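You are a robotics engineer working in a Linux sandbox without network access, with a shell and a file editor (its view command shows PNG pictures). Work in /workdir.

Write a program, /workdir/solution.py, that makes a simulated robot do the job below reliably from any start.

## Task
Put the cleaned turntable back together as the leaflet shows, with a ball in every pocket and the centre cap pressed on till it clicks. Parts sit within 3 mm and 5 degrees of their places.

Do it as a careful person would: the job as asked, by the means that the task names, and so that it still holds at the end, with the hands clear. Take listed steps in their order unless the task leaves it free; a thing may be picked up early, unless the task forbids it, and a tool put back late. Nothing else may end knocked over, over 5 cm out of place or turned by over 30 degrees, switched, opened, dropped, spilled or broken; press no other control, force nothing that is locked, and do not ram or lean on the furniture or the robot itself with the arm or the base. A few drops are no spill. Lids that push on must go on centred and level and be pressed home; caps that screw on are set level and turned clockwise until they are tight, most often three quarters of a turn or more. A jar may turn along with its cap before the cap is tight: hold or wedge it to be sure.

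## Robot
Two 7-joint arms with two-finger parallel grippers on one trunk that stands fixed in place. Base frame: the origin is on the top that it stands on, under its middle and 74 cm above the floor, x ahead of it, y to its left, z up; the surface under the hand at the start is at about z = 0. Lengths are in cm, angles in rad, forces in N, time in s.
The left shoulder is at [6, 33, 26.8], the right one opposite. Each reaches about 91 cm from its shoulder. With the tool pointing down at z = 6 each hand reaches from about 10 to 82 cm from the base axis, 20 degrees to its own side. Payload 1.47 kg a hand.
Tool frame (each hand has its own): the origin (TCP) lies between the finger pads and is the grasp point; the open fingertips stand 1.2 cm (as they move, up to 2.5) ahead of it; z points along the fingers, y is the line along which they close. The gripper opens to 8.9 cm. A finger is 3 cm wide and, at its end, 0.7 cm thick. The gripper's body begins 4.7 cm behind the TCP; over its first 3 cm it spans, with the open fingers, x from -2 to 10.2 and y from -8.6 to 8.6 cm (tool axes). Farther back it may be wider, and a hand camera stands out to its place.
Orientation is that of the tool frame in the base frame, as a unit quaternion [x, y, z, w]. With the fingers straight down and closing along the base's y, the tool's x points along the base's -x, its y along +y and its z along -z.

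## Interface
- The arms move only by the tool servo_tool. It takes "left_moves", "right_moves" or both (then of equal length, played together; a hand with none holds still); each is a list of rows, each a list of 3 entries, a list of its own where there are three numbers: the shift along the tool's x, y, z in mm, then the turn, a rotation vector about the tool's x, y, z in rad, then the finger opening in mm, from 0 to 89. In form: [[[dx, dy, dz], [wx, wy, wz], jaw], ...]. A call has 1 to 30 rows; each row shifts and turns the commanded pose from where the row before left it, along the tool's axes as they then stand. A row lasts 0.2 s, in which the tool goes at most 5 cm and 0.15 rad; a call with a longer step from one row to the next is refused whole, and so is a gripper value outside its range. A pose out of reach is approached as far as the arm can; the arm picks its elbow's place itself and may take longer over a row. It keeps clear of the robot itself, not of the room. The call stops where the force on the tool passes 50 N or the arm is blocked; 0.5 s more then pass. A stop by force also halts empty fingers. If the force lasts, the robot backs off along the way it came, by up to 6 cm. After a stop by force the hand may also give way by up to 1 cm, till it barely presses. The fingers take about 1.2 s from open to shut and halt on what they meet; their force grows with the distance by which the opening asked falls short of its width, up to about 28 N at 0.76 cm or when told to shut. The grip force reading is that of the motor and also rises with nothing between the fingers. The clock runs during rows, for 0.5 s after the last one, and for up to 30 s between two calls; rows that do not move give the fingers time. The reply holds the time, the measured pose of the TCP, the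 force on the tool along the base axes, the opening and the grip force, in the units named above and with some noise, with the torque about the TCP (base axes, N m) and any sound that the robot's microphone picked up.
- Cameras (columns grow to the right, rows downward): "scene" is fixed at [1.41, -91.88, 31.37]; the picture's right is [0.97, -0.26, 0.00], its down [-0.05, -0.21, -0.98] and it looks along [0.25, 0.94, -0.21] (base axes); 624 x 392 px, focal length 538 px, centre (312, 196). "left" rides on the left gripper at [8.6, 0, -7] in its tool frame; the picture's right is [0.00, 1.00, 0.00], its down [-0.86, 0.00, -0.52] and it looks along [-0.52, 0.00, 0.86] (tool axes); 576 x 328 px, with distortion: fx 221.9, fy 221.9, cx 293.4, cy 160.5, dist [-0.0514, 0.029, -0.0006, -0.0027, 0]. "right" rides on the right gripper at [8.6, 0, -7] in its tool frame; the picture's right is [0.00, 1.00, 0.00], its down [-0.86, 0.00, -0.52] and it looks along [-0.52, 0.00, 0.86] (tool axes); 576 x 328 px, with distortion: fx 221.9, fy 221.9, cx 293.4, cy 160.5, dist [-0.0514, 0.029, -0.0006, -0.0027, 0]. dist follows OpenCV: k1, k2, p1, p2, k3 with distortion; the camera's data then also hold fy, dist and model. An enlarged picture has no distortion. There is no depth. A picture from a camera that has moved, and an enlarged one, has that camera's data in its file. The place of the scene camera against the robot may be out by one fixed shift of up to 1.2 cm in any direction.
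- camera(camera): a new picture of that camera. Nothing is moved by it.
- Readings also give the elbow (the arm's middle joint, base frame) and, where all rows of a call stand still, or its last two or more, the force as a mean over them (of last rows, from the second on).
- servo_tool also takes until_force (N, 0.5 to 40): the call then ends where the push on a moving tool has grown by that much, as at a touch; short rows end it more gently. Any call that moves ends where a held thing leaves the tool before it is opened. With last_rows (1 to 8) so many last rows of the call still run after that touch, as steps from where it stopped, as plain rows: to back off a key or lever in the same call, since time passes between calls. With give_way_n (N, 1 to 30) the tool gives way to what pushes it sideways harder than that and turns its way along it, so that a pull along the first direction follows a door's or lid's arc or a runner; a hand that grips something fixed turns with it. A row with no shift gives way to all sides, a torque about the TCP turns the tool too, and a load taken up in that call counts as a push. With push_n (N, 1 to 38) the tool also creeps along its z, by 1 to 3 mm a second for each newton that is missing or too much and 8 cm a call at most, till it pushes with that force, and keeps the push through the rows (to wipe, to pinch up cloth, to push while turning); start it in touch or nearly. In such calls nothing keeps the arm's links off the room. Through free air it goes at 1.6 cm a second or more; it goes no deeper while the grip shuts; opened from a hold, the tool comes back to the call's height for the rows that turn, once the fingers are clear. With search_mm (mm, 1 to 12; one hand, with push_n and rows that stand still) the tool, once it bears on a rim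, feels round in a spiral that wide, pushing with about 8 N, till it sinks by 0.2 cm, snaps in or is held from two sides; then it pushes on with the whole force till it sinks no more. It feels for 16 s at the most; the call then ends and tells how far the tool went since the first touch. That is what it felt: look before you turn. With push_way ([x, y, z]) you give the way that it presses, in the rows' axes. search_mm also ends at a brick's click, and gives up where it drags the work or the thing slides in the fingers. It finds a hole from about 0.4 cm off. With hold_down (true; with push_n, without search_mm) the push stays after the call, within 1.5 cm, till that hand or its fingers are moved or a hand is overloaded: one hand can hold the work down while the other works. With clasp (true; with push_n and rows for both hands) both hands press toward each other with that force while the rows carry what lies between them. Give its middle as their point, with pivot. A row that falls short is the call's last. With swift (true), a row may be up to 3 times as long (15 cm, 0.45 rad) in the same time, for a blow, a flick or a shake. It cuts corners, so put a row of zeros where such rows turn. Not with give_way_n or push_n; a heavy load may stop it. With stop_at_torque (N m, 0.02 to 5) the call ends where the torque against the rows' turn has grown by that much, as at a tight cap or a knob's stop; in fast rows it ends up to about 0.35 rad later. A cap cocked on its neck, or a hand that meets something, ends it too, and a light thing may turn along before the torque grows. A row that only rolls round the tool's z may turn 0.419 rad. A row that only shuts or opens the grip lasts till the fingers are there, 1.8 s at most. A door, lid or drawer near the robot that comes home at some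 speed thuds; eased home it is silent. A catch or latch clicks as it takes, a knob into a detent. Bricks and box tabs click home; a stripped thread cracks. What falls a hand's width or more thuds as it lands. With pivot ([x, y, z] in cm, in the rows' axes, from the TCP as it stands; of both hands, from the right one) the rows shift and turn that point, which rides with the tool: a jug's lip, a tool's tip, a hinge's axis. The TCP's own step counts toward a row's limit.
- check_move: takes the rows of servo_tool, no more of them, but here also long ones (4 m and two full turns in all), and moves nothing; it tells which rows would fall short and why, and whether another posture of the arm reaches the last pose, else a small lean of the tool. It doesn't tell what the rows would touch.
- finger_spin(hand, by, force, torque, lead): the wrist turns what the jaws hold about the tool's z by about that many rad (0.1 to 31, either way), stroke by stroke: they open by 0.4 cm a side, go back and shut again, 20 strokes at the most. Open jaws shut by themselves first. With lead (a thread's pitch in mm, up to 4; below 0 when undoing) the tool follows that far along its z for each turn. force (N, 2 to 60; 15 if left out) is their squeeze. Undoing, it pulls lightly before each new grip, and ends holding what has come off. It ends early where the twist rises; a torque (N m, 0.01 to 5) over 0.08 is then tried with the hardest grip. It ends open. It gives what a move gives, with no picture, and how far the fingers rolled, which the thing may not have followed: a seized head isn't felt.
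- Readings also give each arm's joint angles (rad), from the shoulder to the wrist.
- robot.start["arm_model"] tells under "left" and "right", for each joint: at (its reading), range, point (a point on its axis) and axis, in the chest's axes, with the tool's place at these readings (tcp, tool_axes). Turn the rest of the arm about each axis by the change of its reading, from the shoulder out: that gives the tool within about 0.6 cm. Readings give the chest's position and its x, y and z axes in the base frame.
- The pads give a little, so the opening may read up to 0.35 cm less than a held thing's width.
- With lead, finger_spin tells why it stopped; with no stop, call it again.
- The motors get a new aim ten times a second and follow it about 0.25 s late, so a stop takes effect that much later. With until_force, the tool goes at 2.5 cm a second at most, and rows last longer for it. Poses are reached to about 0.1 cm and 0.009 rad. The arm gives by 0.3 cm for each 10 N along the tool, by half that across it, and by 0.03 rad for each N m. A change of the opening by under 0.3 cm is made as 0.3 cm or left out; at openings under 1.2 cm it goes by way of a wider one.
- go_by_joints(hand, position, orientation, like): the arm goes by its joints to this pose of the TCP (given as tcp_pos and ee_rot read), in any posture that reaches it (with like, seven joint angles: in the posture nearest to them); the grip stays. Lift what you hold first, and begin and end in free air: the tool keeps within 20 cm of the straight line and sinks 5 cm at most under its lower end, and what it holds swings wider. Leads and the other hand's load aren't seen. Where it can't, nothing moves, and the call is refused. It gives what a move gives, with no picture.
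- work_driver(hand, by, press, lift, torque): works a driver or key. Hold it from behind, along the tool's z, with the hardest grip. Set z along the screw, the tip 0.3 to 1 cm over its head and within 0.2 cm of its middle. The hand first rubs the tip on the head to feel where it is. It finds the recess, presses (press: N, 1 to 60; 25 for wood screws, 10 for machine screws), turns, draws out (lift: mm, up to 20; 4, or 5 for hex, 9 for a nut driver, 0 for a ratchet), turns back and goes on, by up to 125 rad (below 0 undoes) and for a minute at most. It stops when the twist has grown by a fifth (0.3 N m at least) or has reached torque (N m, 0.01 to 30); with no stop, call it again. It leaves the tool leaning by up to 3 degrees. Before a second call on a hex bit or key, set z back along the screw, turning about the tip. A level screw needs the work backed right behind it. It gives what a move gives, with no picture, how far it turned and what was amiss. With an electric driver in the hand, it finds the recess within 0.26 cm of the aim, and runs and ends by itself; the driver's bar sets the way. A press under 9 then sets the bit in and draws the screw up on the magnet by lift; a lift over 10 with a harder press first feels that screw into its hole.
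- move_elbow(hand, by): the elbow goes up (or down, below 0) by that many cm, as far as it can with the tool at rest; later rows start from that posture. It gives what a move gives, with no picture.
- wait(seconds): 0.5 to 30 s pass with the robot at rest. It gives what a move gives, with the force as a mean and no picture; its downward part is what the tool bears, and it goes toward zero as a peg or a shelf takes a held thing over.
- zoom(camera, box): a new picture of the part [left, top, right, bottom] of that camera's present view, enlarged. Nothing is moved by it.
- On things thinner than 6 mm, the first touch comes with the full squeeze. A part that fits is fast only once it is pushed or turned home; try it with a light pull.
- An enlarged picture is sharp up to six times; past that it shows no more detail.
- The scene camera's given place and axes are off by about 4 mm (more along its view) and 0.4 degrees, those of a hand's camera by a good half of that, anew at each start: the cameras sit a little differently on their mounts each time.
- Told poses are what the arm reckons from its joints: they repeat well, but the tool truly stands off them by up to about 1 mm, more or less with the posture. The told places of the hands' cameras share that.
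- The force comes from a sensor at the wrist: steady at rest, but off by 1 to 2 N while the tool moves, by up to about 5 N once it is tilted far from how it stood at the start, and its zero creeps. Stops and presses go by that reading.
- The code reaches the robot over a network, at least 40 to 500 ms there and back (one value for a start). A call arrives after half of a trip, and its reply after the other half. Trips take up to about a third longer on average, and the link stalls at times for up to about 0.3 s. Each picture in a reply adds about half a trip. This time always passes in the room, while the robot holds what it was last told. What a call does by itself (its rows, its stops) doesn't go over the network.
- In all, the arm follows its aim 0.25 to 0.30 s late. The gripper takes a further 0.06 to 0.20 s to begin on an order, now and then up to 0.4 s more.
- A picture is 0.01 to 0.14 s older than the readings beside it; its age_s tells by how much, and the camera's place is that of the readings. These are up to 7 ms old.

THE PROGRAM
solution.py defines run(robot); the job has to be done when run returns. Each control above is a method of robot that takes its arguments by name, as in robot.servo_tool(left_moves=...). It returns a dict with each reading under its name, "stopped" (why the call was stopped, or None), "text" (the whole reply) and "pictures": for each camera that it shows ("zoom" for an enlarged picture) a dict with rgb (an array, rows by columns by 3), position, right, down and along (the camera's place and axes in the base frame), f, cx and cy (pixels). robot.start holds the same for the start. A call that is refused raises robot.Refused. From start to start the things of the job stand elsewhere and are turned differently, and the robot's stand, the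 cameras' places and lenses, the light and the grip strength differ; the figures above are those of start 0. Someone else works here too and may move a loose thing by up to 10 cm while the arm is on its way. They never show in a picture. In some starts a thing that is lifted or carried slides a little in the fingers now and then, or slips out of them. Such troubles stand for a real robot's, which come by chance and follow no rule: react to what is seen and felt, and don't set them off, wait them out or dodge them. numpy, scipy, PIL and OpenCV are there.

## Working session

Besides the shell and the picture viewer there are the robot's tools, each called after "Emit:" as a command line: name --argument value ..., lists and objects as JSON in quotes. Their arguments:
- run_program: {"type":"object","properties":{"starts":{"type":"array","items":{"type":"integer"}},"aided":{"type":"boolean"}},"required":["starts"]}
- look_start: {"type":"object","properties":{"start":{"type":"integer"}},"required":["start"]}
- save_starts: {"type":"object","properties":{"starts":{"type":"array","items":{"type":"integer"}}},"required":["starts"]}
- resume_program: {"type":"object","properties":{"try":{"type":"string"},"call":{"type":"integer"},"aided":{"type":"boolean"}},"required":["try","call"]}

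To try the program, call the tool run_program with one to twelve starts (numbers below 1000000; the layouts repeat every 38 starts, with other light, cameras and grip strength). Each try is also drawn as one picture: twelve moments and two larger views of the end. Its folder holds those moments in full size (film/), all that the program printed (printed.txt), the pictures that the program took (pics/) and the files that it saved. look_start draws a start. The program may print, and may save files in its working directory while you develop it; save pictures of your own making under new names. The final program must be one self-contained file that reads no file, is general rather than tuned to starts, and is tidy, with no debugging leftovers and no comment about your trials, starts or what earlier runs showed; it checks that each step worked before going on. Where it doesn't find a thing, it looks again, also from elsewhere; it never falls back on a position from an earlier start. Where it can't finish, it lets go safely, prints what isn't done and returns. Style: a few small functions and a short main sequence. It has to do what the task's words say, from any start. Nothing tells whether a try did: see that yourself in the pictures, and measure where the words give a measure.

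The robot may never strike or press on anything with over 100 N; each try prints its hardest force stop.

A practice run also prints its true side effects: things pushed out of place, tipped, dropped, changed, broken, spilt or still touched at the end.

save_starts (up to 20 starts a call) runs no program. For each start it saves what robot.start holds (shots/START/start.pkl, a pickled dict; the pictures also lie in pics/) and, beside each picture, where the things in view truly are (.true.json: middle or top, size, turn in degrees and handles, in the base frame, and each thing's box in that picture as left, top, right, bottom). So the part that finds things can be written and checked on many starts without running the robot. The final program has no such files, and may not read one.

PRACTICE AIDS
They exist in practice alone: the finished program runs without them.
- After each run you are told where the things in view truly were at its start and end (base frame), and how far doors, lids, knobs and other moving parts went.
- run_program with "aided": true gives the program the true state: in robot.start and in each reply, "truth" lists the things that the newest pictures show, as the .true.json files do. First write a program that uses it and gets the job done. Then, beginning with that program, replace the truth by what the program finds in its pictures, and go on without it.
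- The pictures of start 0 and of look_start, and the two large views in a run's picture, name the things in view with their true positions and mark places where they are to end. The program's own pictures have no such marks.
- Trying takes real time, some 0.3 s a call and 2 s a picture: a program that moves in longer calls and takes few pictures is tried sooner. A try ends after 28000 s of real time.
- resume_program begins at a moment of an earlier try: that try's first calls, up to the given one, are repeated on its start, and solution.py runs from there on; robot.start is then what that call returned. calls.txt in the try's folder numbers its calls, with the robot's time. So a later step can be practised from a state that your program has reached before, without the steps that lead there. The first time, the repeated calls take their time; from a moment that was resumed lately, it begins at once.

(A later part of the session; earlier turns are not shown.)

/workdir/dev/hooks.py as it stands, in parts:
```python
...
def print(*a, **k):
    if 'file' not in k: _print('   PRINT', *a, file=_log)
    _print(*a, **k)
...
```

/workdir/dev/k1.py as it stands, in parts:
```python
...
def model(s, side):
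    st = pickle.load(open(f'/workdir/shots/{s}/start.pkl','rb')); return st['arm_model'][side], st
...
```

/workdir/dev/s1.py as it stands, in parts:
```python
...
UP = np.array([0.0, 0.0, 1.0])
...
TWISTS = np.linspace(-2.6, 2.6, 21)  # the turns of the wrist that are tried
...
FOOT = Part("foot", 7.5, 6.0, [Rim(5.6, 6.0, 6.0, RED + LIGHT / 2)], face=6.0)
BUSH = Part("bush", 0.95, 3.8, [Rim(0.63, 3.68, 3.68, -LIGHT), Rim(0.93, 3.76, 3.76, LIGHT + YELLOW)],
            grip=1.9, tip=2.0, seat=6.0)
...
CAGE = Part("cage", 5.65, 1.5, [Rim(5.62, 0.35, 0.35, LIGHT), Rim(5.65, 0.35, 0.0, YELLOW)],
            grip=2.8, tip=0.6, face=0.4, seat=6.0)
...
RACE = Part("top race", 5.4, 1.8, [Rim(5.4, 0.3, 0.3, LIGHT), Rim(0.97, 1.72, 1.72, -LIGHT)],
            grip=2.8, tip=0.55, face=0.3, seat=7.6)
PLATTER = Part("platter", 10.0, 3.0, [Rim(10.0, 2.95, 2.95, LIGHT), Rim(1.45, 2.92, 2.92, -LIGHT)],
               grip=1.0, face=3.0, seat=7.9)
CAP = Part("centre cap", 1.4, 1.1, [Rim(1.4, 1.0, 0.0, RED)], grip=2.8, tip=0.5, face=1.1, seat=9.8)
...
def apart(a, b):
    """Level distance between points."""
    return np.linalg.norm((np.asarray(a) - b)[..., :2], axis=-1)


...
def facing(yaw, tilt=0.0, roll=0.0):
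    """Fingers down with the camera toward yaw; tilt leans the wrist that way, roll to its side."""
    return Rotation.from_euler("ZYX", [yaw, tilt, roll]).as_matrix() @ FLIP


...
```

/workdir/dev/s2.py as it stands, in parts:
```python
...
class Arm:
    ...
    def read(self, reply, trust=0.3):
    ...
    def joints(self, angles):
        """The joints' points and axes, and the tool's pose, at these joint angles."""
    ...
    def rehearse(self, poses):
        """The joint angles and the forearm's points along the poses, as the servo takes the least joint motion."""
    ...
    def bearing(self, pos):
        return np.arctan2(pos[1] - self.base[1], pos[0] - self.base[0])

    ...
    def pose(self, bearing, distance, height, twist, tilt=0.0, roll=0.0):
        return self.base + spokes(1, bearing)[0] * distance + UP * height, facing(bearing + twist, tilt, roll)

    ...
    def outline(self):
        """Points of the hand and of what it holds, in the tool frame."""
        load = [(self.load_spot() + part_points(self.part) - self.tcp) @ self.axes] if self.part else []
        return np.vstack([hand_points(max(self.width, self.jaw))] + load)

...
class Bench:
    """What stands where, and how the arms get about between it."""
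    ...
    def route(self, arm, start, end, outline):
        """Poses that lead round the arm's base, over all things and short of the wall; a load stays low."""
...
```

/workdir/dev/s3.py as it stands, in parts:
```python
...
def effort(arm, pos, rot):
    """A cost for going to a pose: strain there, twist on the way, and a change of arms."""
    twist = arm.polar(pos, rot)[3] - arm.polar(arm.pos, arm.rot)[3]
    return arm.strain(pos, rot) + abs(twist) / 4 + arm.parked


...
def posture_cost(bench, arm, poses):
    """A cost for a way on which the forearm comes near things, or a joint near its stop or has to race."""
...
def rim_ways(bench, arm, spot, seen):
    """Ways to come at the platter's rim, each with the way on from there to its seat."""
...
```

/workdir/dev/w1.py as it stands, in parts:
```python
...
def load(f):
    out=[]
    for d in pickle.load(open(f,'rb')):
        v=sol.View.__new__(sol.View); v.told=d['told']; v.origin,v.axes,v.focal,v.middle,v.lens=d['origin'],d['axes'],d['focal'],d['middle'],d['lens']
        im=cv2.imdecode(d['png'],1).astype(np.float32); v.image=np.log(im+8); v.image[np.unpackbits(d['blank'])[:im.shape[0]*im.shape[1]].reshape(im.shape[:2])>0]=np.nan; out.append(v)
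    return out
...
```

```bash
cd /workdir; sed -n 585,625p runs/045_start204/log.txt | cut -c1-330; echo; sed -n 85,100p runs/045_start204/log.txt | cut -c1-250; echo; sed -n 295,312p runs/045_start204/log.txt | cut -c1-250; python3 - <<'E'
import pickle,glob
f=sorted(glob.glob('shots/*/start.pkl'))[0]
s=pickle.load(open(f,'rb')); print(s['arm_model']['left'])
E
cat dev/mkres.py dev/res.py
```

```text
583 t=1215.8 l [42.46, 31.14, 5.71] F [0.5, 0.5, -1.0] w 1.64 g 0.7 pick_platter<put_platter<mount M [0.06, 0.11, 0.07] q [-1.122, -1.026, 1.946, 2.73, -1.1, 0.4, 1.262]  
584 t=1217.1 l [42.44, 31.12, 5.74] F [0.4, 0.5, -0.2] w 0.99 g 28.2 set_jaw<pick_platter<put_platter<mount M [0.17, 0.02, 0.1] q [-1.122, -1.026, 1.951, 2.728, -1.093, 0.41, 1.262]  
585 t=1219.1 l [41.69, 30.25, 8.79] F [0.6, 0.0, -4.7] w 0.99 g 27.4 go<pick_platter<put_platter<mount M [-0.2, 0.4, 0.1] q [-1.105, -1.0, 2.103, 2.681, -1.045, 0.764, 1.33]  
586 t=1222.0 l [39.5, 25.74, 8.81] F [0.5, 0.4, -4.3] w 0.99 g 27.8 go<put_platter<mount M [-0.19, 0.43, 0.08] q [-0.988, -0.934, 2.143, 2.669, -0.965, 0.864, 1.276]  
587 t=1224.8 l [37.32, 21.17, 8.8] F [0.5, 0.2, -4.8] w 0.99 g 27.5 go<put_platter<mount M [-0.14, 0.41, 0.08] q [-0.916, -0.867, 2.197, 2.623, -0.913, 0.976, 1.243]  
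588 t=1227.5 l [35.24, 16.72, 9.28] F [0.3, 0.6, -4.6] w 0.99 g 27.9 go<put_platter<mount M [-0.14, 0.45, -0.03] q [-0.881, -0.794, 2.258, 2.567, -0.908, 1.093, 1.223]  
589 t=1230.7 l [33.12, 12.3, 13.35] F [0.5, 0.4, -4.7] w 0.99 g 27.9 go<put_platter<mount M [-0.08, 0.44, 0.08] q [-0.757, -0.644, 2.201, 2.539, -0.935, 1.243, 1.14]  
590 t=1233.5 l [31.07, 7.76, 14.88] F [0.6, 0.1, -4.8] w 0.99 g 27.8 go<put_platter<mount M [-0.08, 0.45, 0.07] q [-0.695, -0.632, 2.203, 2.457, -0.913, 1.307, 1.07]  
591 t=1236.1 l [29.0, 3.37, 14.86] F [0.5, 0.3, -4.8] w 0.99 g 28.4 go<put_platter<mount M [-0.03, 0.45, 0.03] q [-0.791, -0.595, 2.36, 2.358, -0.956, 1.398, 1.073]  
592 t=1238.8 l [27.04, -1.06, 14.88] F [0.5, 0.2, -4.9] w 0.99 g 27.2 go<put_platter<mount M [-0.01, 0.44, 0.03] q [-1.025, -0.562, 2.648, 2.232, -1.042, 1.543, 1.103]  
593 t=1241.4 l [25.01, -5.41, 14.87] F [0.9, 0.4, -4.5] w 0.99 g 28.1 go<put_platter<mount M [0.02, 0.47, 0.07] q [-1.251, -0.578, 2.936, 2.107, -1.133, 1.672, 1.1]  
594 zoom right pic 106 put_platter<mount
   HELD platter true-est in tool axes [0.06 0.16 0.69] tilt 1 lean -0.0
   SEE platter [34.36 -2.66 12.46] off [0.74 0.18] dr=-0.136 q=0.88 s=0.48 TRUE d=[-0.06 -0.04] z=12.1 tilt=1 z0 12.46
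595 t=1242.9 l [24.29, -5.69, 14.42] F [0.5, 0.3, -4.6] w 0.99 g 27.7 slide_on<put_platter<mount M [0.01, 0.47, 0.02] q [-1.299, -0.586, 3.005, 2.094, -1.143, 1.7, 1.114]  
596 t=1249.4 l [24.24, -5.62, 12.22] F [0.6, 0.2, -4.5] w 0.99 g 27.8 feel<slide_on<put_platter<mount M [0.0, 0.51, 0.05] q [-1.351, -0.644, 3.061, 2.07, -1.152, 1.709, 1.157]  
597 t=1262.0 l [24.25, -5.69, 11.14] F [0.5, 0.3, -4.6] w 0.99 g 28.1 push<slide_on<put_platter<mount M [0.02, 0.48, 0.03] q [-1.347, -0.675, 3.054, 2.056, -1.147, 1.696, 1.171]  
598 t=1263.2 l [24.31, -5.62, 11.16] F [0.8, 0.2, -0.2] w 3.01 g 0.0 set_jaw<release<put_platter<mount M [0.14, 0.05, 0.05] q [-1.346, -0.674, 3.054, 2.059, -1.147, 1.695, 1.171]  
599 t=1264.0 l [24.31, -5.61, 11.15] F [0.8, 0.3, -0.2] w 3.01 g 0.0 shift<release<put_platter<mount M [0.14, 0.05, 0.04] q [-1.346, -0.674, 3.054, 2.059, -1.147, 1.695, 1.171]  
600 t=1265.7 r [33.95, -3.94, 29.02] F [0.1, -0.5, 0.8] w 8.87 g 0.1 shift<release<put_platter<mount M [0.07, 0.0, -0.01] q [0.033, -0.337, 0.67, 2.122, 0.216, 1.292, -1.248]  
602 t=1267.3 r [33.99, -3.97, 34.07] F [0.2, -0.4, 0.6] w 8.87 g 0.1 rise<park<make_way<approach<approach<press_home<check_seat<m  
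604 t=1269.7 r [43.87, -19.47, 33.97] F [0.0, -0.5, 0.3] w 8.87 g 0.0 park<make_way<approach<approach<press_home<check_seat<mount stopped in row 9 (left hand): the arm was blocked (arm near the robot's body) 
605 t=1272.6 r [9.13, -74.84, 34.0] F [0.0, -0.3, 0.3] w 8.87 g 0.0 settle_posture<park<make_way<approach<approach<press_home<ch  
608 t=1277.0 l [34.24, -3.63, 17.16] F [-0.4, 0.6, 29.0] w 4.31 g 14.2 go<approach<approach<press_home<check_seat<mount  
609 t=1278.6 r [9.15, -74.87, 34.01] F [-0.1, -0.2, 0.4] w 8.87 g 0.1 go<approach<approach<press_home<check_seat<mount  
   PRINT Once more, as the left arm was stopped on its way.
611 t=1280.4 l [33.99, -3.06, 24.81] F [0.1, 0.3, 0.0] w 3.72 g 0.1 rise<park<let_go stopped in row 5 (left hand): the held thing left the tool 
   MOVED leaflet [ 63.5  -3.   13.3 -90. ] [ 65.6  -3.   13.4 -90. ]
613 t=1282.3 l [40.0, -3.1, 34.02] F [0.0, 0.2, 0.0] w 3.72 g 0.0 rise<park<let_go  
615 t=1288.9 l [8.94, 74.94, 33.9] F [0.1, 0.4, 0.1] w 3.72 g 0.1 park<let_go  
616 t=1292.4 l [8.99, 74.9, 33.97] F [0.2, 0.5, 0.2] w 3.72 g 0.2 settle_posture<park<let_go  
617 t=1298.7 l [40.95, 49.93, 34.98] F [-0.1, 0.1, -0.1] w 8.87 g 0.0 travel<survey  
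618 camera left pic 107 survey
619 t=1304.7 l [40.97, 49.96, 35.03] F [0.1, 0.4, -0.2] w 8.87 g 0.0 travel<survey  
620 camera left pic 108 survey
621 t=1308.4 l [41.01, 16.92, 34.96] F [0.1, 0.5, 0.0] w 8.87 g 0.1 travel<survey  
622 camera left pic 109 survey
623 t=1314.4 l [41.04, 16.93, 34.98] F [0.0, 0.4, -0.1] w 8.87 g 0.1 travel<survey  
624 camera left pic 110 survey
626 t=1316.0 l [41.03, 16.93, 34.98] F [0.0, 0.4, 0.0] w 8.87 g 0.2 rise<park<make_way<survey  
628 t=1322.1 l [8.95, 74.86, 33.8] F [0.1, 0.5, 0.0] w 8.87 g 0.1 park<make_way<survey  

   WAY left cost 0.0 best 0.0 polar [0. 0. 0.] inspect
76 zoom left pic 21 check_seat<mount
   SEE spindle [33.67 -3.1   0.  ] off [0.02 0.01] dr=0.001 q=0.88 s=0.76 TRUE d=[-0.07  0.1 ] z=0.0 tilt=0 z0 0.0
79 t=163.4 l [23.96, -20.93, 9.13] F [-0.2, 0.1, -0.4] w 4.15 g 0.1 go<approach<approach<hover_over<pick<put_on<mount  
   WAY left cost 0.4 best 0.4 polar [0. 0. 0.] hover_over
80 zoom left pic 22 pick<put_on<mount
   SEE cage [ 23.92 -21.12   0.  ] off [-0.08 -0.12] dr=0.049 q=1.00 s=0.66 TRUE d=[-0.02  0.02] z=0.0 tilt=0 z0 0.0
81 t=164.6 l [23.92, -21.12, 8.15] F [-0.1, 0.0, 0.1] w 4.15 g 0.1 take<pick<put_on<mount  
82 t=167.8 l [23.86, -21.06, 3.06] F [-0.4, 0.3, 0.1] w 4.15 g 0.1 feel<take<pick<put_on<mount  
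83 t=169.4 l [23.88, -21.06, 3.08] F [-0.3, 0.3, -0.1] w 0.0 g 20.5 set_jaw<take<pick<put_on<mount  
84 t=170.9 l [23.88, -21.06, 3.08] F [-0.2, 0.2, 0.0] w 3.6 g 0.1 set_jaw<release<take<pick<put_on<mount  
85 t=171.9 l [23.93, -21.07, 4.53] F [0.1, 0.0, -0.1] w 3.6 g 0.1 shift<release<take<pick<put_on<mount  
   PRINT Once more, as the fingers did not close on the cage.
87 t=174.5 l [23.9, -21.01, 33.97] F [0.0, 0.2, 0.2] w 3.6 g 0.1 rise<park<let_go  
89 t=181.3 l [24.54, 72.1, 33.92] F [-0.2, 0.1, -0.1] w 3.6 g 0.0 park<let_go  
90 t=183.1 l [8.91, 74.84, 33.92] F [0.0, 0.2, 0.0] w 3.6 g 0.0 park<let_go  

289 t=521.9 r [29.81, -2.22, 17.91] F [-0.2, -0.6, -0.4] w 7.04 g 0.1 go<approach<approach<inspect<count_balls<check_seat<mount  
   WAY right cost 0.1 best 0.1 polar [-1.13  0.    0.  ] inspect
290 zoom right pic 54 find_axis<count_balls<check_seat<mount
   SEE cage [33.68 -3.    6.  ] off [-0.1   0.04] dr=0.031 q=1.00 s=0.65 TRUE d=[0.02 0.1 ] z=6.0 tilt=0 z0 6.0
291 zoom right pic 55 count_balls<check_seat<mount
   POCKETS ooo.oooo
293 t=524.8 r [29.78, -2.25, 34.05] F [-0.1, -0.4, -0.5] w 7.04 g 0.0 rise<park<make_way<approach<approach<hover_over<pick<put_bal  
295 t=531.6 r [9.07, -74.8, 34.2] F [0.0, -0.4, -0.2] w 7.04 g 0.0 park<make_way<approach<approach<hover_over<pick<put_ball<mou  
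296 t=534.0 r [8.94, -74.89, 34.05] F [-0.2, -0.3, -0.3] w 7.04 g 0.2 settle_posture<park<make_way<approach<approach<hover_over<pi  
299 t=541.1 l [25.83, -9.15, 33.4] F [0.1, 0.3, 0.1] w 4.0 g 0.0 go<approach<approach<hover_over<pick<put_ball<mount  
300 t=543.3 l [22.03, -11.58, 8.25] F [0.1, 0.2, 0.2] w 3.07 g 0.1 go<approach<approach<hover_over<pick<put_ball<mount  
301 t=544.9 r [8.95, -74.89, 34.05] F [0.1, -0.2, -0.3] w 7.04 g 0.1 go<approach<approach<hover_over<pick<put_ball<mount  
   PRINT Once more, as the left arm was stopped on its way.
303 t=547.3 l [22.17, -11.45, 34.04] F [-0.1, 0.0, 0.4] w 3.07 g 0.0 rise<park<let_go  
305 t=554.1 l [12.74, 74.05, 33.87] F [-0.2, 0.1, 0.1] w 3.07 g 0.0 park<let_go  
306 t=555.2 l [9.04, 75.01, 33.9] F [-0.2, 0.3, 0.1] w 3.07 g 0.1 park<let_go  
307 t=561.3 l [41.03, 50.07, 34.89] F [-0.4, 0.0, 0.0] w 8.87 g 0.0 travel<survey  
308 camera left pic 56 survey
{'at': [0.54891, 0.17349, 0.1672, 1.46782, -0.02793, 1.50447, -2.42531], 'range': [[-3.05433, 3.05433], [-2.02458, 2.05949], [-3.05433, 3.05433], [-0.05236, 3.15905], [-3.05433, 3.05433], [-1.65806, 3.10669], [-3.05433, 3.05433]], 'point': [[6.0, 33.0, 0.0], [6.0, 33.0, 0.0], [10.31, 30.36, 28.86], [14.21, 26.95, 27.97], [40.54, 4.36, 33.37], [40.54, 4.36, 33.37], [46.25, -0.63, 23.66]], 'axis': [[0.0, 0.0, -1.0], [0.5218, 0.8531, 0.0], [-0.1472, 0.0901, -0.985], [0.6544, 0.7556, -0.0287], [-0.7528, 0.6547, 0.068], [0.6562, 0.7546, -0.0009], [0.0018, -0.0004, 1.0]], 'slides': [False, False, False, False, False, False, False], 'tcp': [46.23, -0.62, 8.68], 'tool_axes': [[-1.0, -0.0006, 0.0018], [-0.0005, 1.0, 0.0004], [-0.0018, 0.0004, -1.0]]}
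import pickle,sys,numpy as np
st=pickle.load(open(f'/workdir/shots/{int(sys.argv[1])%38}/start.pkl','rb'))
m={s:{k:np.array(v).tolist() for k,v in d.items()} for s,d in st['arm_model'].items()}
open('res.py','w').write(f'''
def _resume(robot):
    warnings.simplefilter("ignore", RuntimeWarning)
    start = dict(robot.wait(seconds=0.5)); start['arm_model'] = robot.start.get('arm_model') or {m!r}
    start.setdefault('chest position', [0, 0, 26.8])
    start['pictures'] = {{side: robot.camera(camera=side)['pictures'][side] for side in ('left', 'right')}}
    robot.start = start
    bench = Bench(robot); _S['arms'] = bench.arms
    for arm in bench.arms: arm.jaw = min(8.9, arm.width)
    return bench
''')

def _resume(robot):
    warnings.simplefilter("ignore", RuntimeWarning)
    start = dict(robot.wait(seconds=0.5)); start['arm_model'] = robot.start.get('arm_model') or {'left': {'at': [0.73618, -0.24609, -0.07261, 1.97711, -0.0171, 1.40918, -2.47139], 'range': [[-3.05433, 3.05433], [-2.02458, 2.05949], [-3.05433, 3.05433], [-0.05236, 3.15905], [-3.05433, 3.05433], [-1.65806, 3.10669], [-3.05433, 3.05433]], 'point': [[6.0, 33.0, 0.0], [6.0, 33.0, 0.0], [0.71, 37.79, 28.42], [4.73, 34.67, 29.7], [32.32, 13.05, 31.86], [32.32, 13.05, 31.86], [38.29, 8.33, 22.17]], 'axis': [[0.0, 0.0, -1.0], [0.6714, 0.7411, 0.0], [0.1806, -0.1636, -0.9699], [0.6175, 0.7864, -0.0177], [-0.7746, 0.6118, 0.1601], [0.6198, 0.7848, -0.0007], [-0.0002, 0.0011, 1.0]], 'slides': [False, False, False, False, False, False, False], 'tcp': [38.29, 8.31, 7.19], 'tool_axes': [[-1.0, -0.0018, -0.0002], [-0.0018, 1.0, -0.0011], [0.0002, -0.0011, -1.0]]}, 'right': {'at': [1.03585, -0.74386, -0.40247, 2.20854, -0.26896, 1.63328, -2.4274], 'range': [[-3.05433, 3.05433], [-2.02458, 2.05949], [-3.05433, 3.05433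], [-0.05236, 3.15905], [-3.05433, 3.05433], [-1.65806, 3.10669], [-3.05433, 3.05433]], 'point': [[6.0, -33.0, 0.0], [6.0, -33.0, 0.0], [-4.11, -50.07, 21.57], [-0.53, -48.06, 24.84], [26.28, -27.5, 34.43], [26.28, -27.5, 34.43], [32.01, -22.52, 24.73]], 'axis': [[0.0, 0.0, 1.0], [-0.8603, 0.5098, 0.0], [-0.3452, -0.5825, 0.7359], [-0.6446, 0.717, 0.2652], [0.7536, 0.6544, 0.0623], [-0.6557, 0.755, 0.0], [0.0, 0.0, -1.0]], 'slides': [False, False, False, False, False, False, False], 'tcp': [32.01, -22.52, 9.75], 'tool_axes': [[-1.0, -0.0009, 0.0], [-0.0009, 1.0, 0.0], [0.0, 0.0, -1.0]]}}
    start.setdefault('chest position', [0, 0, 26.8])
    start['pictures'] = {side: robot.camera(camera=side)['pictures'][side] for side in ('left', 'right')}
    robot.start = start
    bench = Bench(robot); _S['arms'] = bench.arms
    for arm in bench.arms: arm.jaw = min(8.9, arm.width)
    return bench
```

```bash
cd /workdir; grep -n -B14 -A10 "PRINT Once" runs/045_start203/log.txt | cut -c1-250
```

```text
370-380 t=763.3 r [19.61, 19.59, 7.85] F [0.6, -0.6, -0.2] w 4.11 g 0.0 take<pick<put_on<mount  
371-381 t=766.8 r [19.67, 19.62, 2.86] F [0.8, -0.6, -0.2] w 4.11 g 0.1 feel<take<pick<put_on<mount  
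372-382 t=768.7 r [19.67, 19.61, 2.87] F [0.7, -0.6, -0.1] w 2.73 g 27.6 set_jaw<take<pick<put_on<mount  
373-383 t=769.9 r [19.65, 19.58, 4.4] F [0.8, -0.8, -0.3] w 2.73 g 27.9 go<take<pick<put_on<mount  
374-386 t=774.9 r [29.89, 10.92, 15.57] F [0.9, -0.5, -0.6] w 2.73 g 27.8 go<approach<approach<put_on<mount  
375-   WAY right cost 0.0 best 0.0 polar [-0.8 -0.8  0. ] put_on
376-387 zoom right pic 56 find_axis<put_on<mount
377-   HELD centre cap true-est in tool axes [ 0.02 -0.01 -0.05] tilt 0 lean 0.72
378-   SEE platter [33.63 11.86  7.9 ] off [-0.02  0.  ] dr=-0.080 q=1.00 s=0.67 TRUE d=[-0.13  0.04] z=7.9 tilt=0 z0 7.9
379-388 t=777.0 r [32.54, 11.57, 14.83] F [0.8, -0.8, -0.1] w 2.73 g 27.8 slide_on<put_on<mount  
380-389 t=780.1 r [32.57, 11.58, 13.7] F [0.7, -0.5, 0.6] w 2.73 g 27.9 feel<slide_on<put_on<mount stopped in row 11 (right hand): TOUCH 
381-390 t=797.5 r [32.0, 11.34, 13.66] F [3.9, -6.9, 10.0] w 2.73 g 27.5 push<slide_on<put_on<mount  {'the right tool went since the first touch': [-0.56, -0.24, 0.0]}
382-391 t=798.9 r [31.56, 11.53, 15.21] F [0.9, -0.7, -0.5] w 2.73 g 27.6 shift<slide_on<put_on<mount  
383-392 t=800.7 r [31.56, 11.53, 15.2] F [0.8, -0.6, -0.4] w 2.73 g 27.8 shift<slide_on<put_on<mount  
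384:   PRINT Once more, as the centre cap does not go on.
385-395 t=806.2 r [20.89, -8.69, 4.92] F [0.9, -0.6, -0.1] w 2.73 g 27.9 go<approach<approach<set_down<let_go  
386-   WAY right cost 2.1 best 2.1 polar [-1.34 -0.8   0.  ] set_down
387-396 t=809.7 r [20.88, -8.66, 2.84] F [0.4, -0.6, 0.6] w 2.73 g 28.0 feel<set_down<let_go stopped in row 13 (right hand): TOUCH 
388-397 t=810.9 r [20.9, -8.66, 2.84] F [0.9, -0.6, -0.3] w 3.64 g 0.0 set_jaw<release<set_down<let_go  
389-398 t=812.1 r [19.88, -8.27, 3.85] F [0.9, -0.6, -0.4] w 3.64 g 0.0 shift<release<set_down<let_go  
390-400 t=815.2 r [19.95, -8.35, 34.04] F [0.7, -0.5, -0.1] w 3.64 g 0.1 rise<park<let_go  
391-402 t=821.5 r [8.85, -74.86, 34.1] F [0.8, -0.5, -0.3] w 3.64 g 0.1 park<let_go  
392-403 t=824.3 r [8.98, -74.85, 34.0] F [0.9, -0.6, -0.2] w 3.64 g 0.0 settle_posture<park<let_go  
393-404 t=830.6 l [29.01, 52.07, 35.03] F [0.8, -0.7, 0.3] w 8.89 g 0.1 travel<survey  
394-405 camera left pic 57 survey
```

```bash
cd /workdir; cat > dev/platstat.py <<'E'
import re,glob,sys,numpy as np
lim=np.array([[-3.054,3.054],[-2.025,2.059],[-3.054,3.054],[-0.052,3.159],[-3.054,3.054],[-1.658,3.107],[-3.054,3.054]])
for f in sorted(sum([glob.glob(f'/workdir/runs/{r}_start*/log.txt') for r in sys.argv[1:]],[]), key=lambda f:(int(re.search(r'start(\d+)',f)[1])%38,f)):
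    s=int(re.search(r'start(\d+)',f)[1]); L=open(f).read().split('\n')
    qs=[];rel=[];way=''
    for i,l in enumerate(L):
        if 'WAY' in l and 'pick_platter' in l: way=' '.join(l.split()[1:6])
        m=re.match(r'\d+ t=\S+ (\w) (\[.*?\]) .* q (\[.*?\])',l)
        if m and ('go<put_platter' in l or 'slide_on' in l or 'release<put_platter' in l):
            qs.append(eval(m[3]))
            if 'release' in l: rel.append(np.array(eval(m[2])))
    if not qs or len(rel)<2: continue
    qs=np.array(qs); sp=np.minimum(qs-lim[:,0],lim[:,1]-qs).min(0)
    d=rel[0]-rel[1]
    print(f.split('/')[3],'L',s%38,way,'seat',rel[0][:2],'head %.2f'%np.arctan2(d[1],d[0]),'back %.1f'%np.linalg.norm(d),'spare %.2f j%d'%(sp.min(),sp.argmin()+1),'q3 %.2f'%qs[-1,2])
E
python3 dev/platstat.py 038 039 040 041 043 045
```

```text
040_start114 L 0 left cost 0.5 best 0.5 seat [38.21 -4.72] head -2.09 back 7.0 spare 0.72 j4 q3 0.40
040_start115 L 1 left cost 0.5 best 0.5 seat [38.21  5.34] head -2.10 back 7.0 spare 1.01 j4 q3 0.36
040_start116 L 2 left cost 1.6 best 1.6 seat [30.36 21.4 ] head -1.78 back 7.0 spare 0.57 j4 q3 0.04
041_start154 L 2 left cost 0.9 best 0.9 seat [28.06 21.47] head -1.53 back 7.0 spare 0.35 j4 q3 -0.18
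038_start41 L 3 left cost 0.5 best 0.5 seat [30.89 26.4 ] head -1.30 back 7.0 spare 0.38 j4 q3 -0.23
040_start118 L 4 left cost 0.6 best 0.6 seat [33.41 26.69] head -1.54 back 7.0 spare 0.60 j4 q3 -0.14
041_start119 L 5 left cost 0.7 best 0.7 seat [36.32 16.2 ] head -1.84 back 7.0 spare 0.77 j4 q3 0.23
040_start120 L 6 left cost 0.6 best 0.6 seat [ 38.59 -14.71] head -2.11 back 7.0 spare 1.08 j2 q3 0.59
040_start123 L 9 left cost 0.8 best 0.8 seat [33.05 16.73] head -1.52 back 7.1 spare 0.36 j4 q3 0.09
039_start87 L 11 left cost 0.8 best 0.8 seat [31.04 21.12] head -1.84 back 7.0 spare 0.67 j4 q3 0.06
041_start125 L 11 left cost 0.8 best 0.8 seat [30.97 21.61] head -1.85 back 7.0 spare 0.66 j4 q3 -0.04
045_start203 L 13 left cost 1.0 best 1.0 seat [35.39 21.24] head -1.76 back 7.1 spare 0.56 j4 q3 0.17
045_start204 L 14 left cost 1.0 best 1.0 seat [24.31 -5.62] head -1.57 back 0.0 spare -0.01 j3 q3 0.67
041_start129 L 15 left cost 0.8 best 0.8 seat [33.03 16.62] head -1.52 back 7.0 spare 0.37 j4 q3 0.05
045_start207 L 17 left cost 1.0 best 1.0 seat [38.62 25.36] head -2.13 back 7.0 spare 0.85 j6 q3 0.02
041_start133 L 19 left cost 0.8 best 0.8 seat [33.15 16.54] head -1.52 back 7.0 spare 0.38 j4 q3 0.11
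039_start96 L 20 left cost 0.5 best 0.5 seat [38.37 -4.67] head -2.10 back 7.1 spare 0.69 j4 q3 0.37
039_start97 L 21 left cost 0.7 best 0.7 seat [31.3  16.26] head -1.85 back 7.0 spare 0.61 j4 q3 0.15
041_start135 L 21 left cost 0.7 best 0.7 seat [31.11 16.2 ] head -1.86 back 7.1 spare 0.61 j4 q3 0.22
045_start211 L 21 left cost 0.7 best 0.7 seat [31.5  16.24] head -1.85 back 7.0 spare 0.60 j4 q3 0.08
039_start99 L 23 left cost 1.0 best 1.0 seat [35.39 26.46] head -1.76 back 7.0 spare 0.67 j4 q3 0.06
039_start100 L 24 left cost 1.6 best 1.6 seat [27.77 15.54] head -2.03 back 7.0 spare 0.51 j4 q3 0.00
041_start138 L 24 left cost 0.6 best 0.6 seat [26.1  16.24] head -1.82 back 6.9 spare 0.43 j4 q3 0.27
039_start101 L 25 left cost 0.6 best 0.6 seat [33.26 21.81] head -1.54 back 7.1 spare 0.48 j4 q3 0.36
039_start102 L 26 left cost 0.8 best 0.8 seat [31.   26.32] head -1.30 back 7.0 spare 0.38 j4 q3 -0.01
039_start103 L 27 left cost 0.8 best 0.8 seat [33.18 16.4 ] head -1.53 back 7.0 spare 0.36 j4 q3 0.09
039_start104 L 28 left cost 0.9 best 0.9 seat [23.16 26.88] head -1.52 back 7.0 spare 0.35 j4 q3 -0.24
040_start142 L 28 left cost 2.3 best 2.3 seat [26.07 26.43] head -1.84 back 7.1 spare 0.60 j4 q3 -0.10
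041_start180 L 28 left cost 1.0 best 1.0 seat [25.53 26.38] head -1.77 back 7.0 spare 0.52 j4 q3 -0.21
039_start105 L 29 left cost 1.0 best 1.0 seat [35.43 26.46] head -1.77 back 7.0 spare 0.68 j4 q3 0.10
041_start143 L 29 left cost 1.0 best 1.0 seat [35.36 26.73] head -1.76 back 7.1 spare 0.67 j4 q3 0.05
039_start106 L 30 left cost 1.2 best 1.2 seat [26.36 16.28] head -1.85 back 7.0 spare 0.45 j4 q3 0.14
041_start144 L 30 left cost 0.7 best 0.7 seat [28.08 15.36] head -2.09 back 7.0 spare 0.67 j4 q3 0.22
040_start107 L 31 left cost 0.5 best 0.5 seat [31.34 26.48] head -1.30 back 6.9 spare 0.38 j4 q3 0.01
041_start146 L 32 left cost 2.1 best 2.1 seat [30.44 21.43] head -1.75 back 7.0 spare 0.50 j4 q3 -0.08
039_start110 L 34 left cost 0.5 best 0.5 seat [30.61 26.43] head -1.31 back 7.1 spare 0.38 j4 q3 -0.20
040_start111 L 35 left cost 0.7 best 0.7 seat [36.42 11.53] head -1.85 back 7.1 spare 0.75 j4 q3 0.16
041_start149 L 35 left cost 0.7 best 0.7 seat [36.23 11.41] head -1.86 back 6.9 spare 0.74 j4 q3 0.27
040_start112 L 36 left cost 0.8 best 0.8 seat [35.62 26.48] head -1.78 back 7.0 spare 0.78 j4 q3 0.07
040_start113 L 37 left cost 0.6 best 0.6 seat [ 38.68 -14.68] head -2.11 back 7.1 spare 1.07 j2 q3 0.62
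```

```bash
cd /workdir; ls dev; ls runs | awk -F'start' '{print $2%38, $0}' | sort -n | awk '$1==14||$1==7||$1==8||$1==10||$1==12||$1==16||$1==18||$1==22||$1==33' | tr '\n' ' '; python3 dev/platstat.py 02? 03[0-7] 042 | awk '$3==14||$3==7||$3==8||$3==10||$3==12||$3==16||$3==18||$3==22||$3==33 || $(NF-5)<6.5 || $(NF-3)<0.3'; ls runs/045_start204 | head -20; grep -n "SURVEY" runs/045_start204/log.txt | head -4
```

```text
ctx.py
drop.py
drop2.py
e1.py
e2.py
e3.py
e4.py
ed.py
final_a.py
hooks.py
k1.py
k2.py
k3.py
k4.py
lb.py
lb2.py
ld.py
mk.sh
mkres.py
p1.py
p2.py
platstat.py
quick.py
res.py
s1.py
s1_old.py
s1_v2.py
s1_v3.py
s1_v4.py
s1_v5.py
s1_v6.py
s2.py
s2_old.py
s2_v2.py
s2_v3.py
s2_v4.py
s2_v5.py
s2_v6.py
s3.py
s3_old.py
s3_v2.py
s3_v3.py
s3_v4.py
s3_v5.py
s3_v6.py
sumlog.py
t1.py
t2.py
t3.py
t4.py
t5.py
t6.py
w1.py
w10.py
w11.py
w12.py
w13.py
w14.py
w2.py
w3.py
w4.py
w5.py
w6.py
w7.py
w8.py
w9.py
x.py
x1.py
x2.py
y.py
7 023_start7 7 026_start7 7 042_start159 7 043_start159 8 010_start8 8 029_start46 8 042_start160 8 043_start160 10 029_start48 10 043_start162 10 044_start200 12 029_start50 12 044_start202 14 010_start14 14 022_start14 14 023_start14 14 026_start14 14 043_start166 14 044_start204 14 045_start204 16 029_start54 16 044_start206 18 029_start56 18 044_start208 22 010_start22 22 023_start22 22 026_start22 33 023_start33 33 026_start33 calls.txt
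film
film.png
log.txt
map1.jpg
map10.jpg
map2.jpg
map3.jpg
map4.jpg
map5.jpg
map6.jpg
map7.jpg
map8.jpg
map9.jpg
pics
printed.txt
solution.py
survey1.pkl
survey10.pkl
survey2.pkl
28:   SURVEY [33.5 -3.   0. ] [('cage', (23.75, -21.0)), ('platter', (47.0, 35.75)), ('race', (37.75, 13.75)), ('cap', (15.25, 1.0)), ('bush', (5.0, -9.5)), ('ball', (46.25, -5.25)), ('ball', (50.75, -10.0)), ('ball', (44.25, -43.5)), ('ball', (45.75, -13.0)), ('ball', (32.5, -21.0)), ('ball', (52.5, -27.0)), ('ball', (31.25, -33.75)), ('ball', (22.0, -12.0))]
66:   SURVEY [33.75 -3.    0.  ] [('cage', (24.0, -21.0)), ('platter', (46.5, 35.5)), ('race', (37.5, 13.5)), ('cap', (15.25, 0.75)), ('bush', (5.25, -9.5)), ('ball', (46.25, -5.5)), ('ball', (45.5, -12.75)), ('ball', (50.5, -10.0)), ('ball', (44.5, -43.5)), ('ball', (33.0, -20.75)), ('ball', (52.5, -27.0)), ('ball', (31.25, -34.0)), ('ball', (22.25, -11.75))]
121:   SURVEY [33.75 -3.25  0.  ] [('cage', (16.0, -19.25)), ('platter', (46.5, 35.5)), ('race', (37.5, 13.5)), ('cap', (15.25, 0.75)), ('ball', (32.75, -21.0)), ('ball', (45.75, -13.0)), ('ball', (44.75, -43.75)), ('ball', (31.0, -34.0)), ('ball', (50.75, -10.5)), ('ball', (46.25, -5.5)), ('ball', (52.25, -27.25)), ('ball', (22.5, -11.75))]
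330:   SURVEY [33.75 -3.25  0.  ] [('platter', (46.5, 35.5)), ('race', (37.25, 13.5)), ('cap', (15.25, 1.0)), ('ball', (22.0, -12.0))]
```

View /workdir/runs/045_start204/map3.jpg

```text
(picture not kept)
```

```bash
cd /workdir/dev; grep -l rim_ways *.py; for f in $(grep -l rim_ways w*.py x*.py y.py k*.py p*.py e*.py l*.py 2>/dev/null | tail -2); do echo == $f; cat $f; done; ls ../shots | tr '\n' ' '; nproc
```

```text
final_a.py
k4.py
s3.py
s3_v2.py
s3_v3.py
s3_v4.py
s3_v5.py
s3_v6.py
== k4.py
import pickle, glob, json, time, sys
exec(open('s1.py').read()+open('s2.py').read()+open('s3.py').read())
np.set_printoptions(precision=1, suppress=True, linewidth=200)
class Fake:
    def __init__(s, n): s.start = pickle.load(open(f'/workdir/shots/{n}/start.pkl','rb'))
def truth(n):
    T={}
    for f in glob.glob(f'/workdir/shots/{n}/**/*.true.json', recursive=True):
        d=json.load(open(f)); d=d if isinstance(d,list) else d.get('things') or d.get('truth')
        for t in d: T[t['name']]=np.array(t['centre'])*[1,1,0]
    return T
def put(arm, poses):
    q,_=arm.rehearse(poses+poses[-1:]*3); arm.angles=q[-1]; arm.pos,arm.rot=arm.tcp,arm.axes=poses[-1]
def setup(n):
    b=Bench(Fake(n)); T=truth(n); b.axis=T['turntable foot']; b.mounted=[FOOT,BUSH,CAGE,RACE]
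    b.loose=[(PLATTER,T['turntable platter'])]+([(CAP,T['centre cap'])] if 'centre cap' in T else [])
    g=b.grid; c=T['leaflet']; b.clutter=np.where((abs(g[...,1]-c[1])<22)&(g[...,0]>c[0]-10.3),np.minimum(27,1.5+1.4*(g[...,0]-c[0]+10.3)),0)
    b.clutter[(abs(g[...,0]-b.axis[0]+2)<9)&(g[...,1]>b.axis[1]+62)]=11
    for arm in b.arms:
        s=np.sign(arm.base[1]); arm.angles=np.array([-0.7 if s>0 else 0.7,-0.53,0,2.21,0,1.46,0])*[-np.sign(arm.model['axis'][0,2]),1,1,1,1,1,1]
        _,_,arm.pos,arm.rot=arm.joints(arm.angles); put(arm,[parking(arm)]); arm.jaw=8.9
    return b
if __name__=='__main__':
  for n in map(int,sys.argv[1:]):
    b=setup(n); arm=b.arms[0]; spot=b.loose[0][1]; t=time.time()
    ways=[]
    for twist in TWISTS:
        rot = facing(arm.bearing(spot) + twist); pose = spot + UP * 22 + rot[:, 0] * 2, rot; ways.append((effort(arm,*pose),pose))
    put(arm,b.route(arm,(arm.pos,arm.rot),min(ways,key=lambda w:w[0])[1],arm.outline()))
    W=sorted(rim_ways(b,arm,spot,spot),key=lambda w:w[0]); c,_,P=W[0]
    q,fa=arm.rehearse(b.route(arm,(arm.pos,arm.rot),P[0],arm.outline())+P[1:])
    hd=lambda p: round(np.degrees(np.arctan2(p[1][1,2],p[1][0,2])))
    print(n,spot[:2],b.axis[:2],np.array([w[0] for w in W[:40:8]]),'post',round(posture_cost(b,arm,P),1),'head',hd(P[2]),hd(P[-1]),'minz',round(fa[:,2].min()),'dq',round(abs(np.diff(q,axis=0)).max(),2),round(time.time()-t),'s')
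0 1 10 11 12 13 14 15 16 17 18 19 2 20 21 22 23 24 25 26 27 28 29 3 30 31 32 33 34 35 36 37 4 5 6 7 8 9 2
```

```bash
cd /workdir/dev; cat > k5.py <<'E'
import pickle, glob, json, time, sys
exec(open('s1.py').read()+open('s2.py').read()+open('s3.py').read())
np.set_printoptions(precision=1, suppress=True, linewidth=200)
class Fake:
    def __init__(s, n): s.start = pickle.load(open(f'/workdir/shots/{n}/start.pkl','rb'))
def truth(n):
    T={}
    for f in glob.glob(f'/workdir/shots/{n}/**/*.true.json', recursive=True):
        d=json.load(open(f)); d=d if isinstance(d,list) else d.get('things') or d.get('truth')
        for t in d: T[t['name']]=np.array(t['centre'])*[1,1,0]
    return T
def put(arm, poses):
    q,_=arm.rehearse(poses+poses[-1:]*3); arm.angles=q[-1]; arm.pos,arm.rot=arm.tcp,arm.axes=poses[-1]
def setup(n, platter=None):
    b=Bench(Fake(n)); T=truth(n); b.axis=T['turntable foot']; b.mounted=[FOOT,BUSH,CAGE,RACE]
    if n==14: T['centre cap']=np.array([15,.8,0])
    b.loose=[(PLATTER,T['turntable platter'] if platter is None else platter)]+([(CAP,T['centre cap'])] if 'centre cap' in T and apart(T['centre cap'],b.axis)>15 else [])
    g=b.grid; c=b.axis+[29.9,0,0]; b.clutter=np.where((abs(g[...,1]-c[1])<22)&(abs(g[...,0]-c[0])<10.15),np.minimum(27,1.5+1.75*(g[...,0]-c[0]+9.65)),0)
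    b.clutter[(abs(g[...,0]-b.axis[0]+2)<8.5)&(abs(g[...,1]-b.axis[1]-73)<9)]=9
    b.clutter[(abs(g[...,0]-b.axis[0]-8.5)<4.5)&(abs(g[...,1]-b.axis[1]+25.5)<8.5)]=3
    for arm in b.arms:
        s=np.sign(arm.base[1]); arm.angles=np.array([0.7*s*np.sign(arm.model['axis'][0,2]),-0.53,0,2.21,0,1.46,0])
        _,_,arm.pos,arm.rot=arm.joints(arm.angles); put(arm,[arm.pose(s*1.5,42,34,0.)]); arm.jaw=8.9
    return b
def hover(b):
    spot=b.loose[0][1]; arm=b.arms[0 if spot[1]>b.axis[1] else 1]; ways=[]
    for twist in TWISTS:
        rot = facing(arm.bearing(spot) + twist); pose = spot + UP * 22 + rot[:, 0] * 2, rot; ways.append((effort(arm,*pose),pose))
    put(arm,b.route(arm,(arm.pos,arm.rot),min(ways,key=lambda w:w[0])[1],arm.outline()))
    return arm,spot
hd=lambda p: round(np.arctan2(p[1][1,2],p[1][0,2]),2)
def show(b,arm,c,P):
    q,fa=arm.rehearse(b.route(arm,(arm.pos,arm.rot),P[0],arm.outline())+P[1:])
    print('  cost %.1f post %.1f'%(c,posture_cost(b,arm,P)),'head',hd(P[2]),hd(P[-1]),'side',round(P[-1][1][2,1]),'minz',round(fa[:,2].min()),'post dist',round(apart(fa,0*UP).min()),'dq',round(abs(np.diff(q,axis=0)).max(),2),'q',q[-1])
if __name__=='__main__':
  for n in map(int,sys.argv[2:]):
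    b=setup(n); arm,spot=hover(b); t=time.time()
    W=sorted(rim_ways(b,arm,spot,spot),key=lambda w:w[0])
    print(n,spot[:2],b.axis[:2],round(time.time()-t),'s')
    for c,_,P in W[:int(sys.argv[1])]: show(b,arm,c,P)
E
python3 k5.py 25 14
```

```text
14 [46.5 35.5] [33.6 -3. ] 6 s
  cost 0.9 post 0.0 head -1.83 -1.83 side 1 minz 15 post dist 33 dq 0.15 q [-0.3  0.6  0.4  2.4  1.3  1.4 -1.3]
  cost 2.5 post 1.7 head 0.79 -0.21 side -1 minz 16 post dist 6 dq 0.24 q [-0.4 -0.7  2.2  2.6 -1.4  1.   1.4]
  cost 3.3 post 1.7 head 0.79 0.29 side -1 minz 16 post dist 1 dq 0.24 q [-0.7 -0.9  2.4  2.1 -0.8  1.3  1. ]
  cost 3.5 post 0.0 head -1.83 -1.83 side -1 minz 15 post dist 33 dq 0.16 q [-0.3  0.6  0.4  2.4  1.3  1.4  1.8]
  cost 3.8 post 1.6 head -2.09 -2.09 side 1 minz 15 post dist 33 dq 0.3 q [-0.3  0.7  0.4  2.1  1.   1.5 -1.1]
  cost 5.9 post 3.6 head -2.09 -1.59 side 1 minz 15 post dist 33 dq 0.4 q [-0.4  0.5  0.5  2.6  1.5  1.4 -1.5]
  cost 6.5 post 1.6 head -2.09 -2.09 side -1 minz 15 post dist 33 dq 0.3 q [-0.2  0.7  0.4  2.1  1.1  1.5  2. ]
  cost 8.2 post 3.6 head -2.09 -1.59 side -1 minz 15 post dist 33 dq 0.4 q [-0.4  0.5  0.4  2.6  1.6  1.4  1.7]
  cost 8.3 post 2.4 head 1.05 0.05 side -1 minz 16 post dist 2 dq 0.24 q [ 0.8  0.9  1.   2.3 -1.7  2.3  1.3]
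  cost 9.1 post 5.7 head -0.52 -1.52 side 1 minz 16 post dist 28 dq 0.21 q [ 0.1  0.4  0.   2.7  1.7  1.6 -1.5]
  cost 9.7 post 5.7 head -0.52 -2.02 side 1 minz 16 post dist 28 dq 0.21 q [ 0.1  0.6  0.   2.2  1.2  1.7 -1.2]
  cost 10.5 post 7.2 head -1.83 -1.33 side 1 minz 15 post dist 33 dq 0.2 q [-0.4  0.4  0.5  2.8  1.9  1.4 -1.7]
  cost 11.5 post 5.5 head 1.05 -0.45 side -1 minz 16 post dist 10 dq 0.24 q [ 0.6  0.7  0.9  2.9 -2.2  2.1  1.4]
  cost 12.0 post 7.2 head -1.83 -1.33 side -1 minz 15 post dist 33 dq 0.2 q [-0.4  0.4  0.5  2.8  1.9  1.4  1.4]
  cost 15.5 post 3.6 head -1.57 -2.07 side 1 minz 16 post dist 33 dq 0.13 q [-0.2  0.7  0.4  2.1  1.1  1.5 -1.2]
  cost 19.0 post 3.9 head -1.57 -2.07 side -1 minz 16 post dist 33 dq 0.17 q [-0.3  0.7  0.4  2.1  1.   1.5  2. ]
  cost 29.5 post 0.0 head -1.83 -2.33 side 1 minz 15 post dist 33 dq 0.14 q [-0.2  0.9  0.4  1.8  0.9  1.6 -1. ]
  cost 29.8 post 6.4 head -0.79 -1.29 side 1 minz 16 post dist 32 dq 0.16 q [-0.1  0.4  0.2  2.9  2.   1.5 -1.7]
  cost 32.6 post 0.0 head -1.83 -2.33 side -1 minz 15 post dist 33 dq 0.16 q [-0.2  0.9  0.4  1.8  0.9  1.6  2.2]
  cost 36.2 post 27.9 head 1.05 0.05 side 1 minz 9 post dist 3 dq 0.21 q [ 0.1 -1.9  2.   2.4  0.5  0.8  3.2]
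  cost 42.3 post 8.5 head 1.31 -0.19 side -1 minz 16 post dist 4 dq 0.14 q [ 0.8  0.7  0.9  2.6 -1.8  2.1  1.4]
  cost 42.4 post 38.2 head 0.52 0.02 side -1 minz 16 post dist 1 dq 0.25 q [-0.2 -1.2  2.   2.4 -0.7  0.8  0.9]
  cost 43.5 post 8.5 head 1.31 0.31 side -1 minz 16 post dist 8 dq 0.14 q [ 1.   1.   0.8  2.  -1.5  2.3  1.3]
  cost 52.3 post 46.4 head 0.52 -0.48 side -1 minz 16 post dist 12 dq 0.25 q [ 0.2 -1.7  2.   2.9 -0.9 -0.   1.4]
  cost 57.6 post 50.9 head -2.88 -1.38 side 1 minz 13 post dist 33 dq 1.86 q [-0.9  0.7  0.9  2.8  1.7  1.1 -1.7]
```

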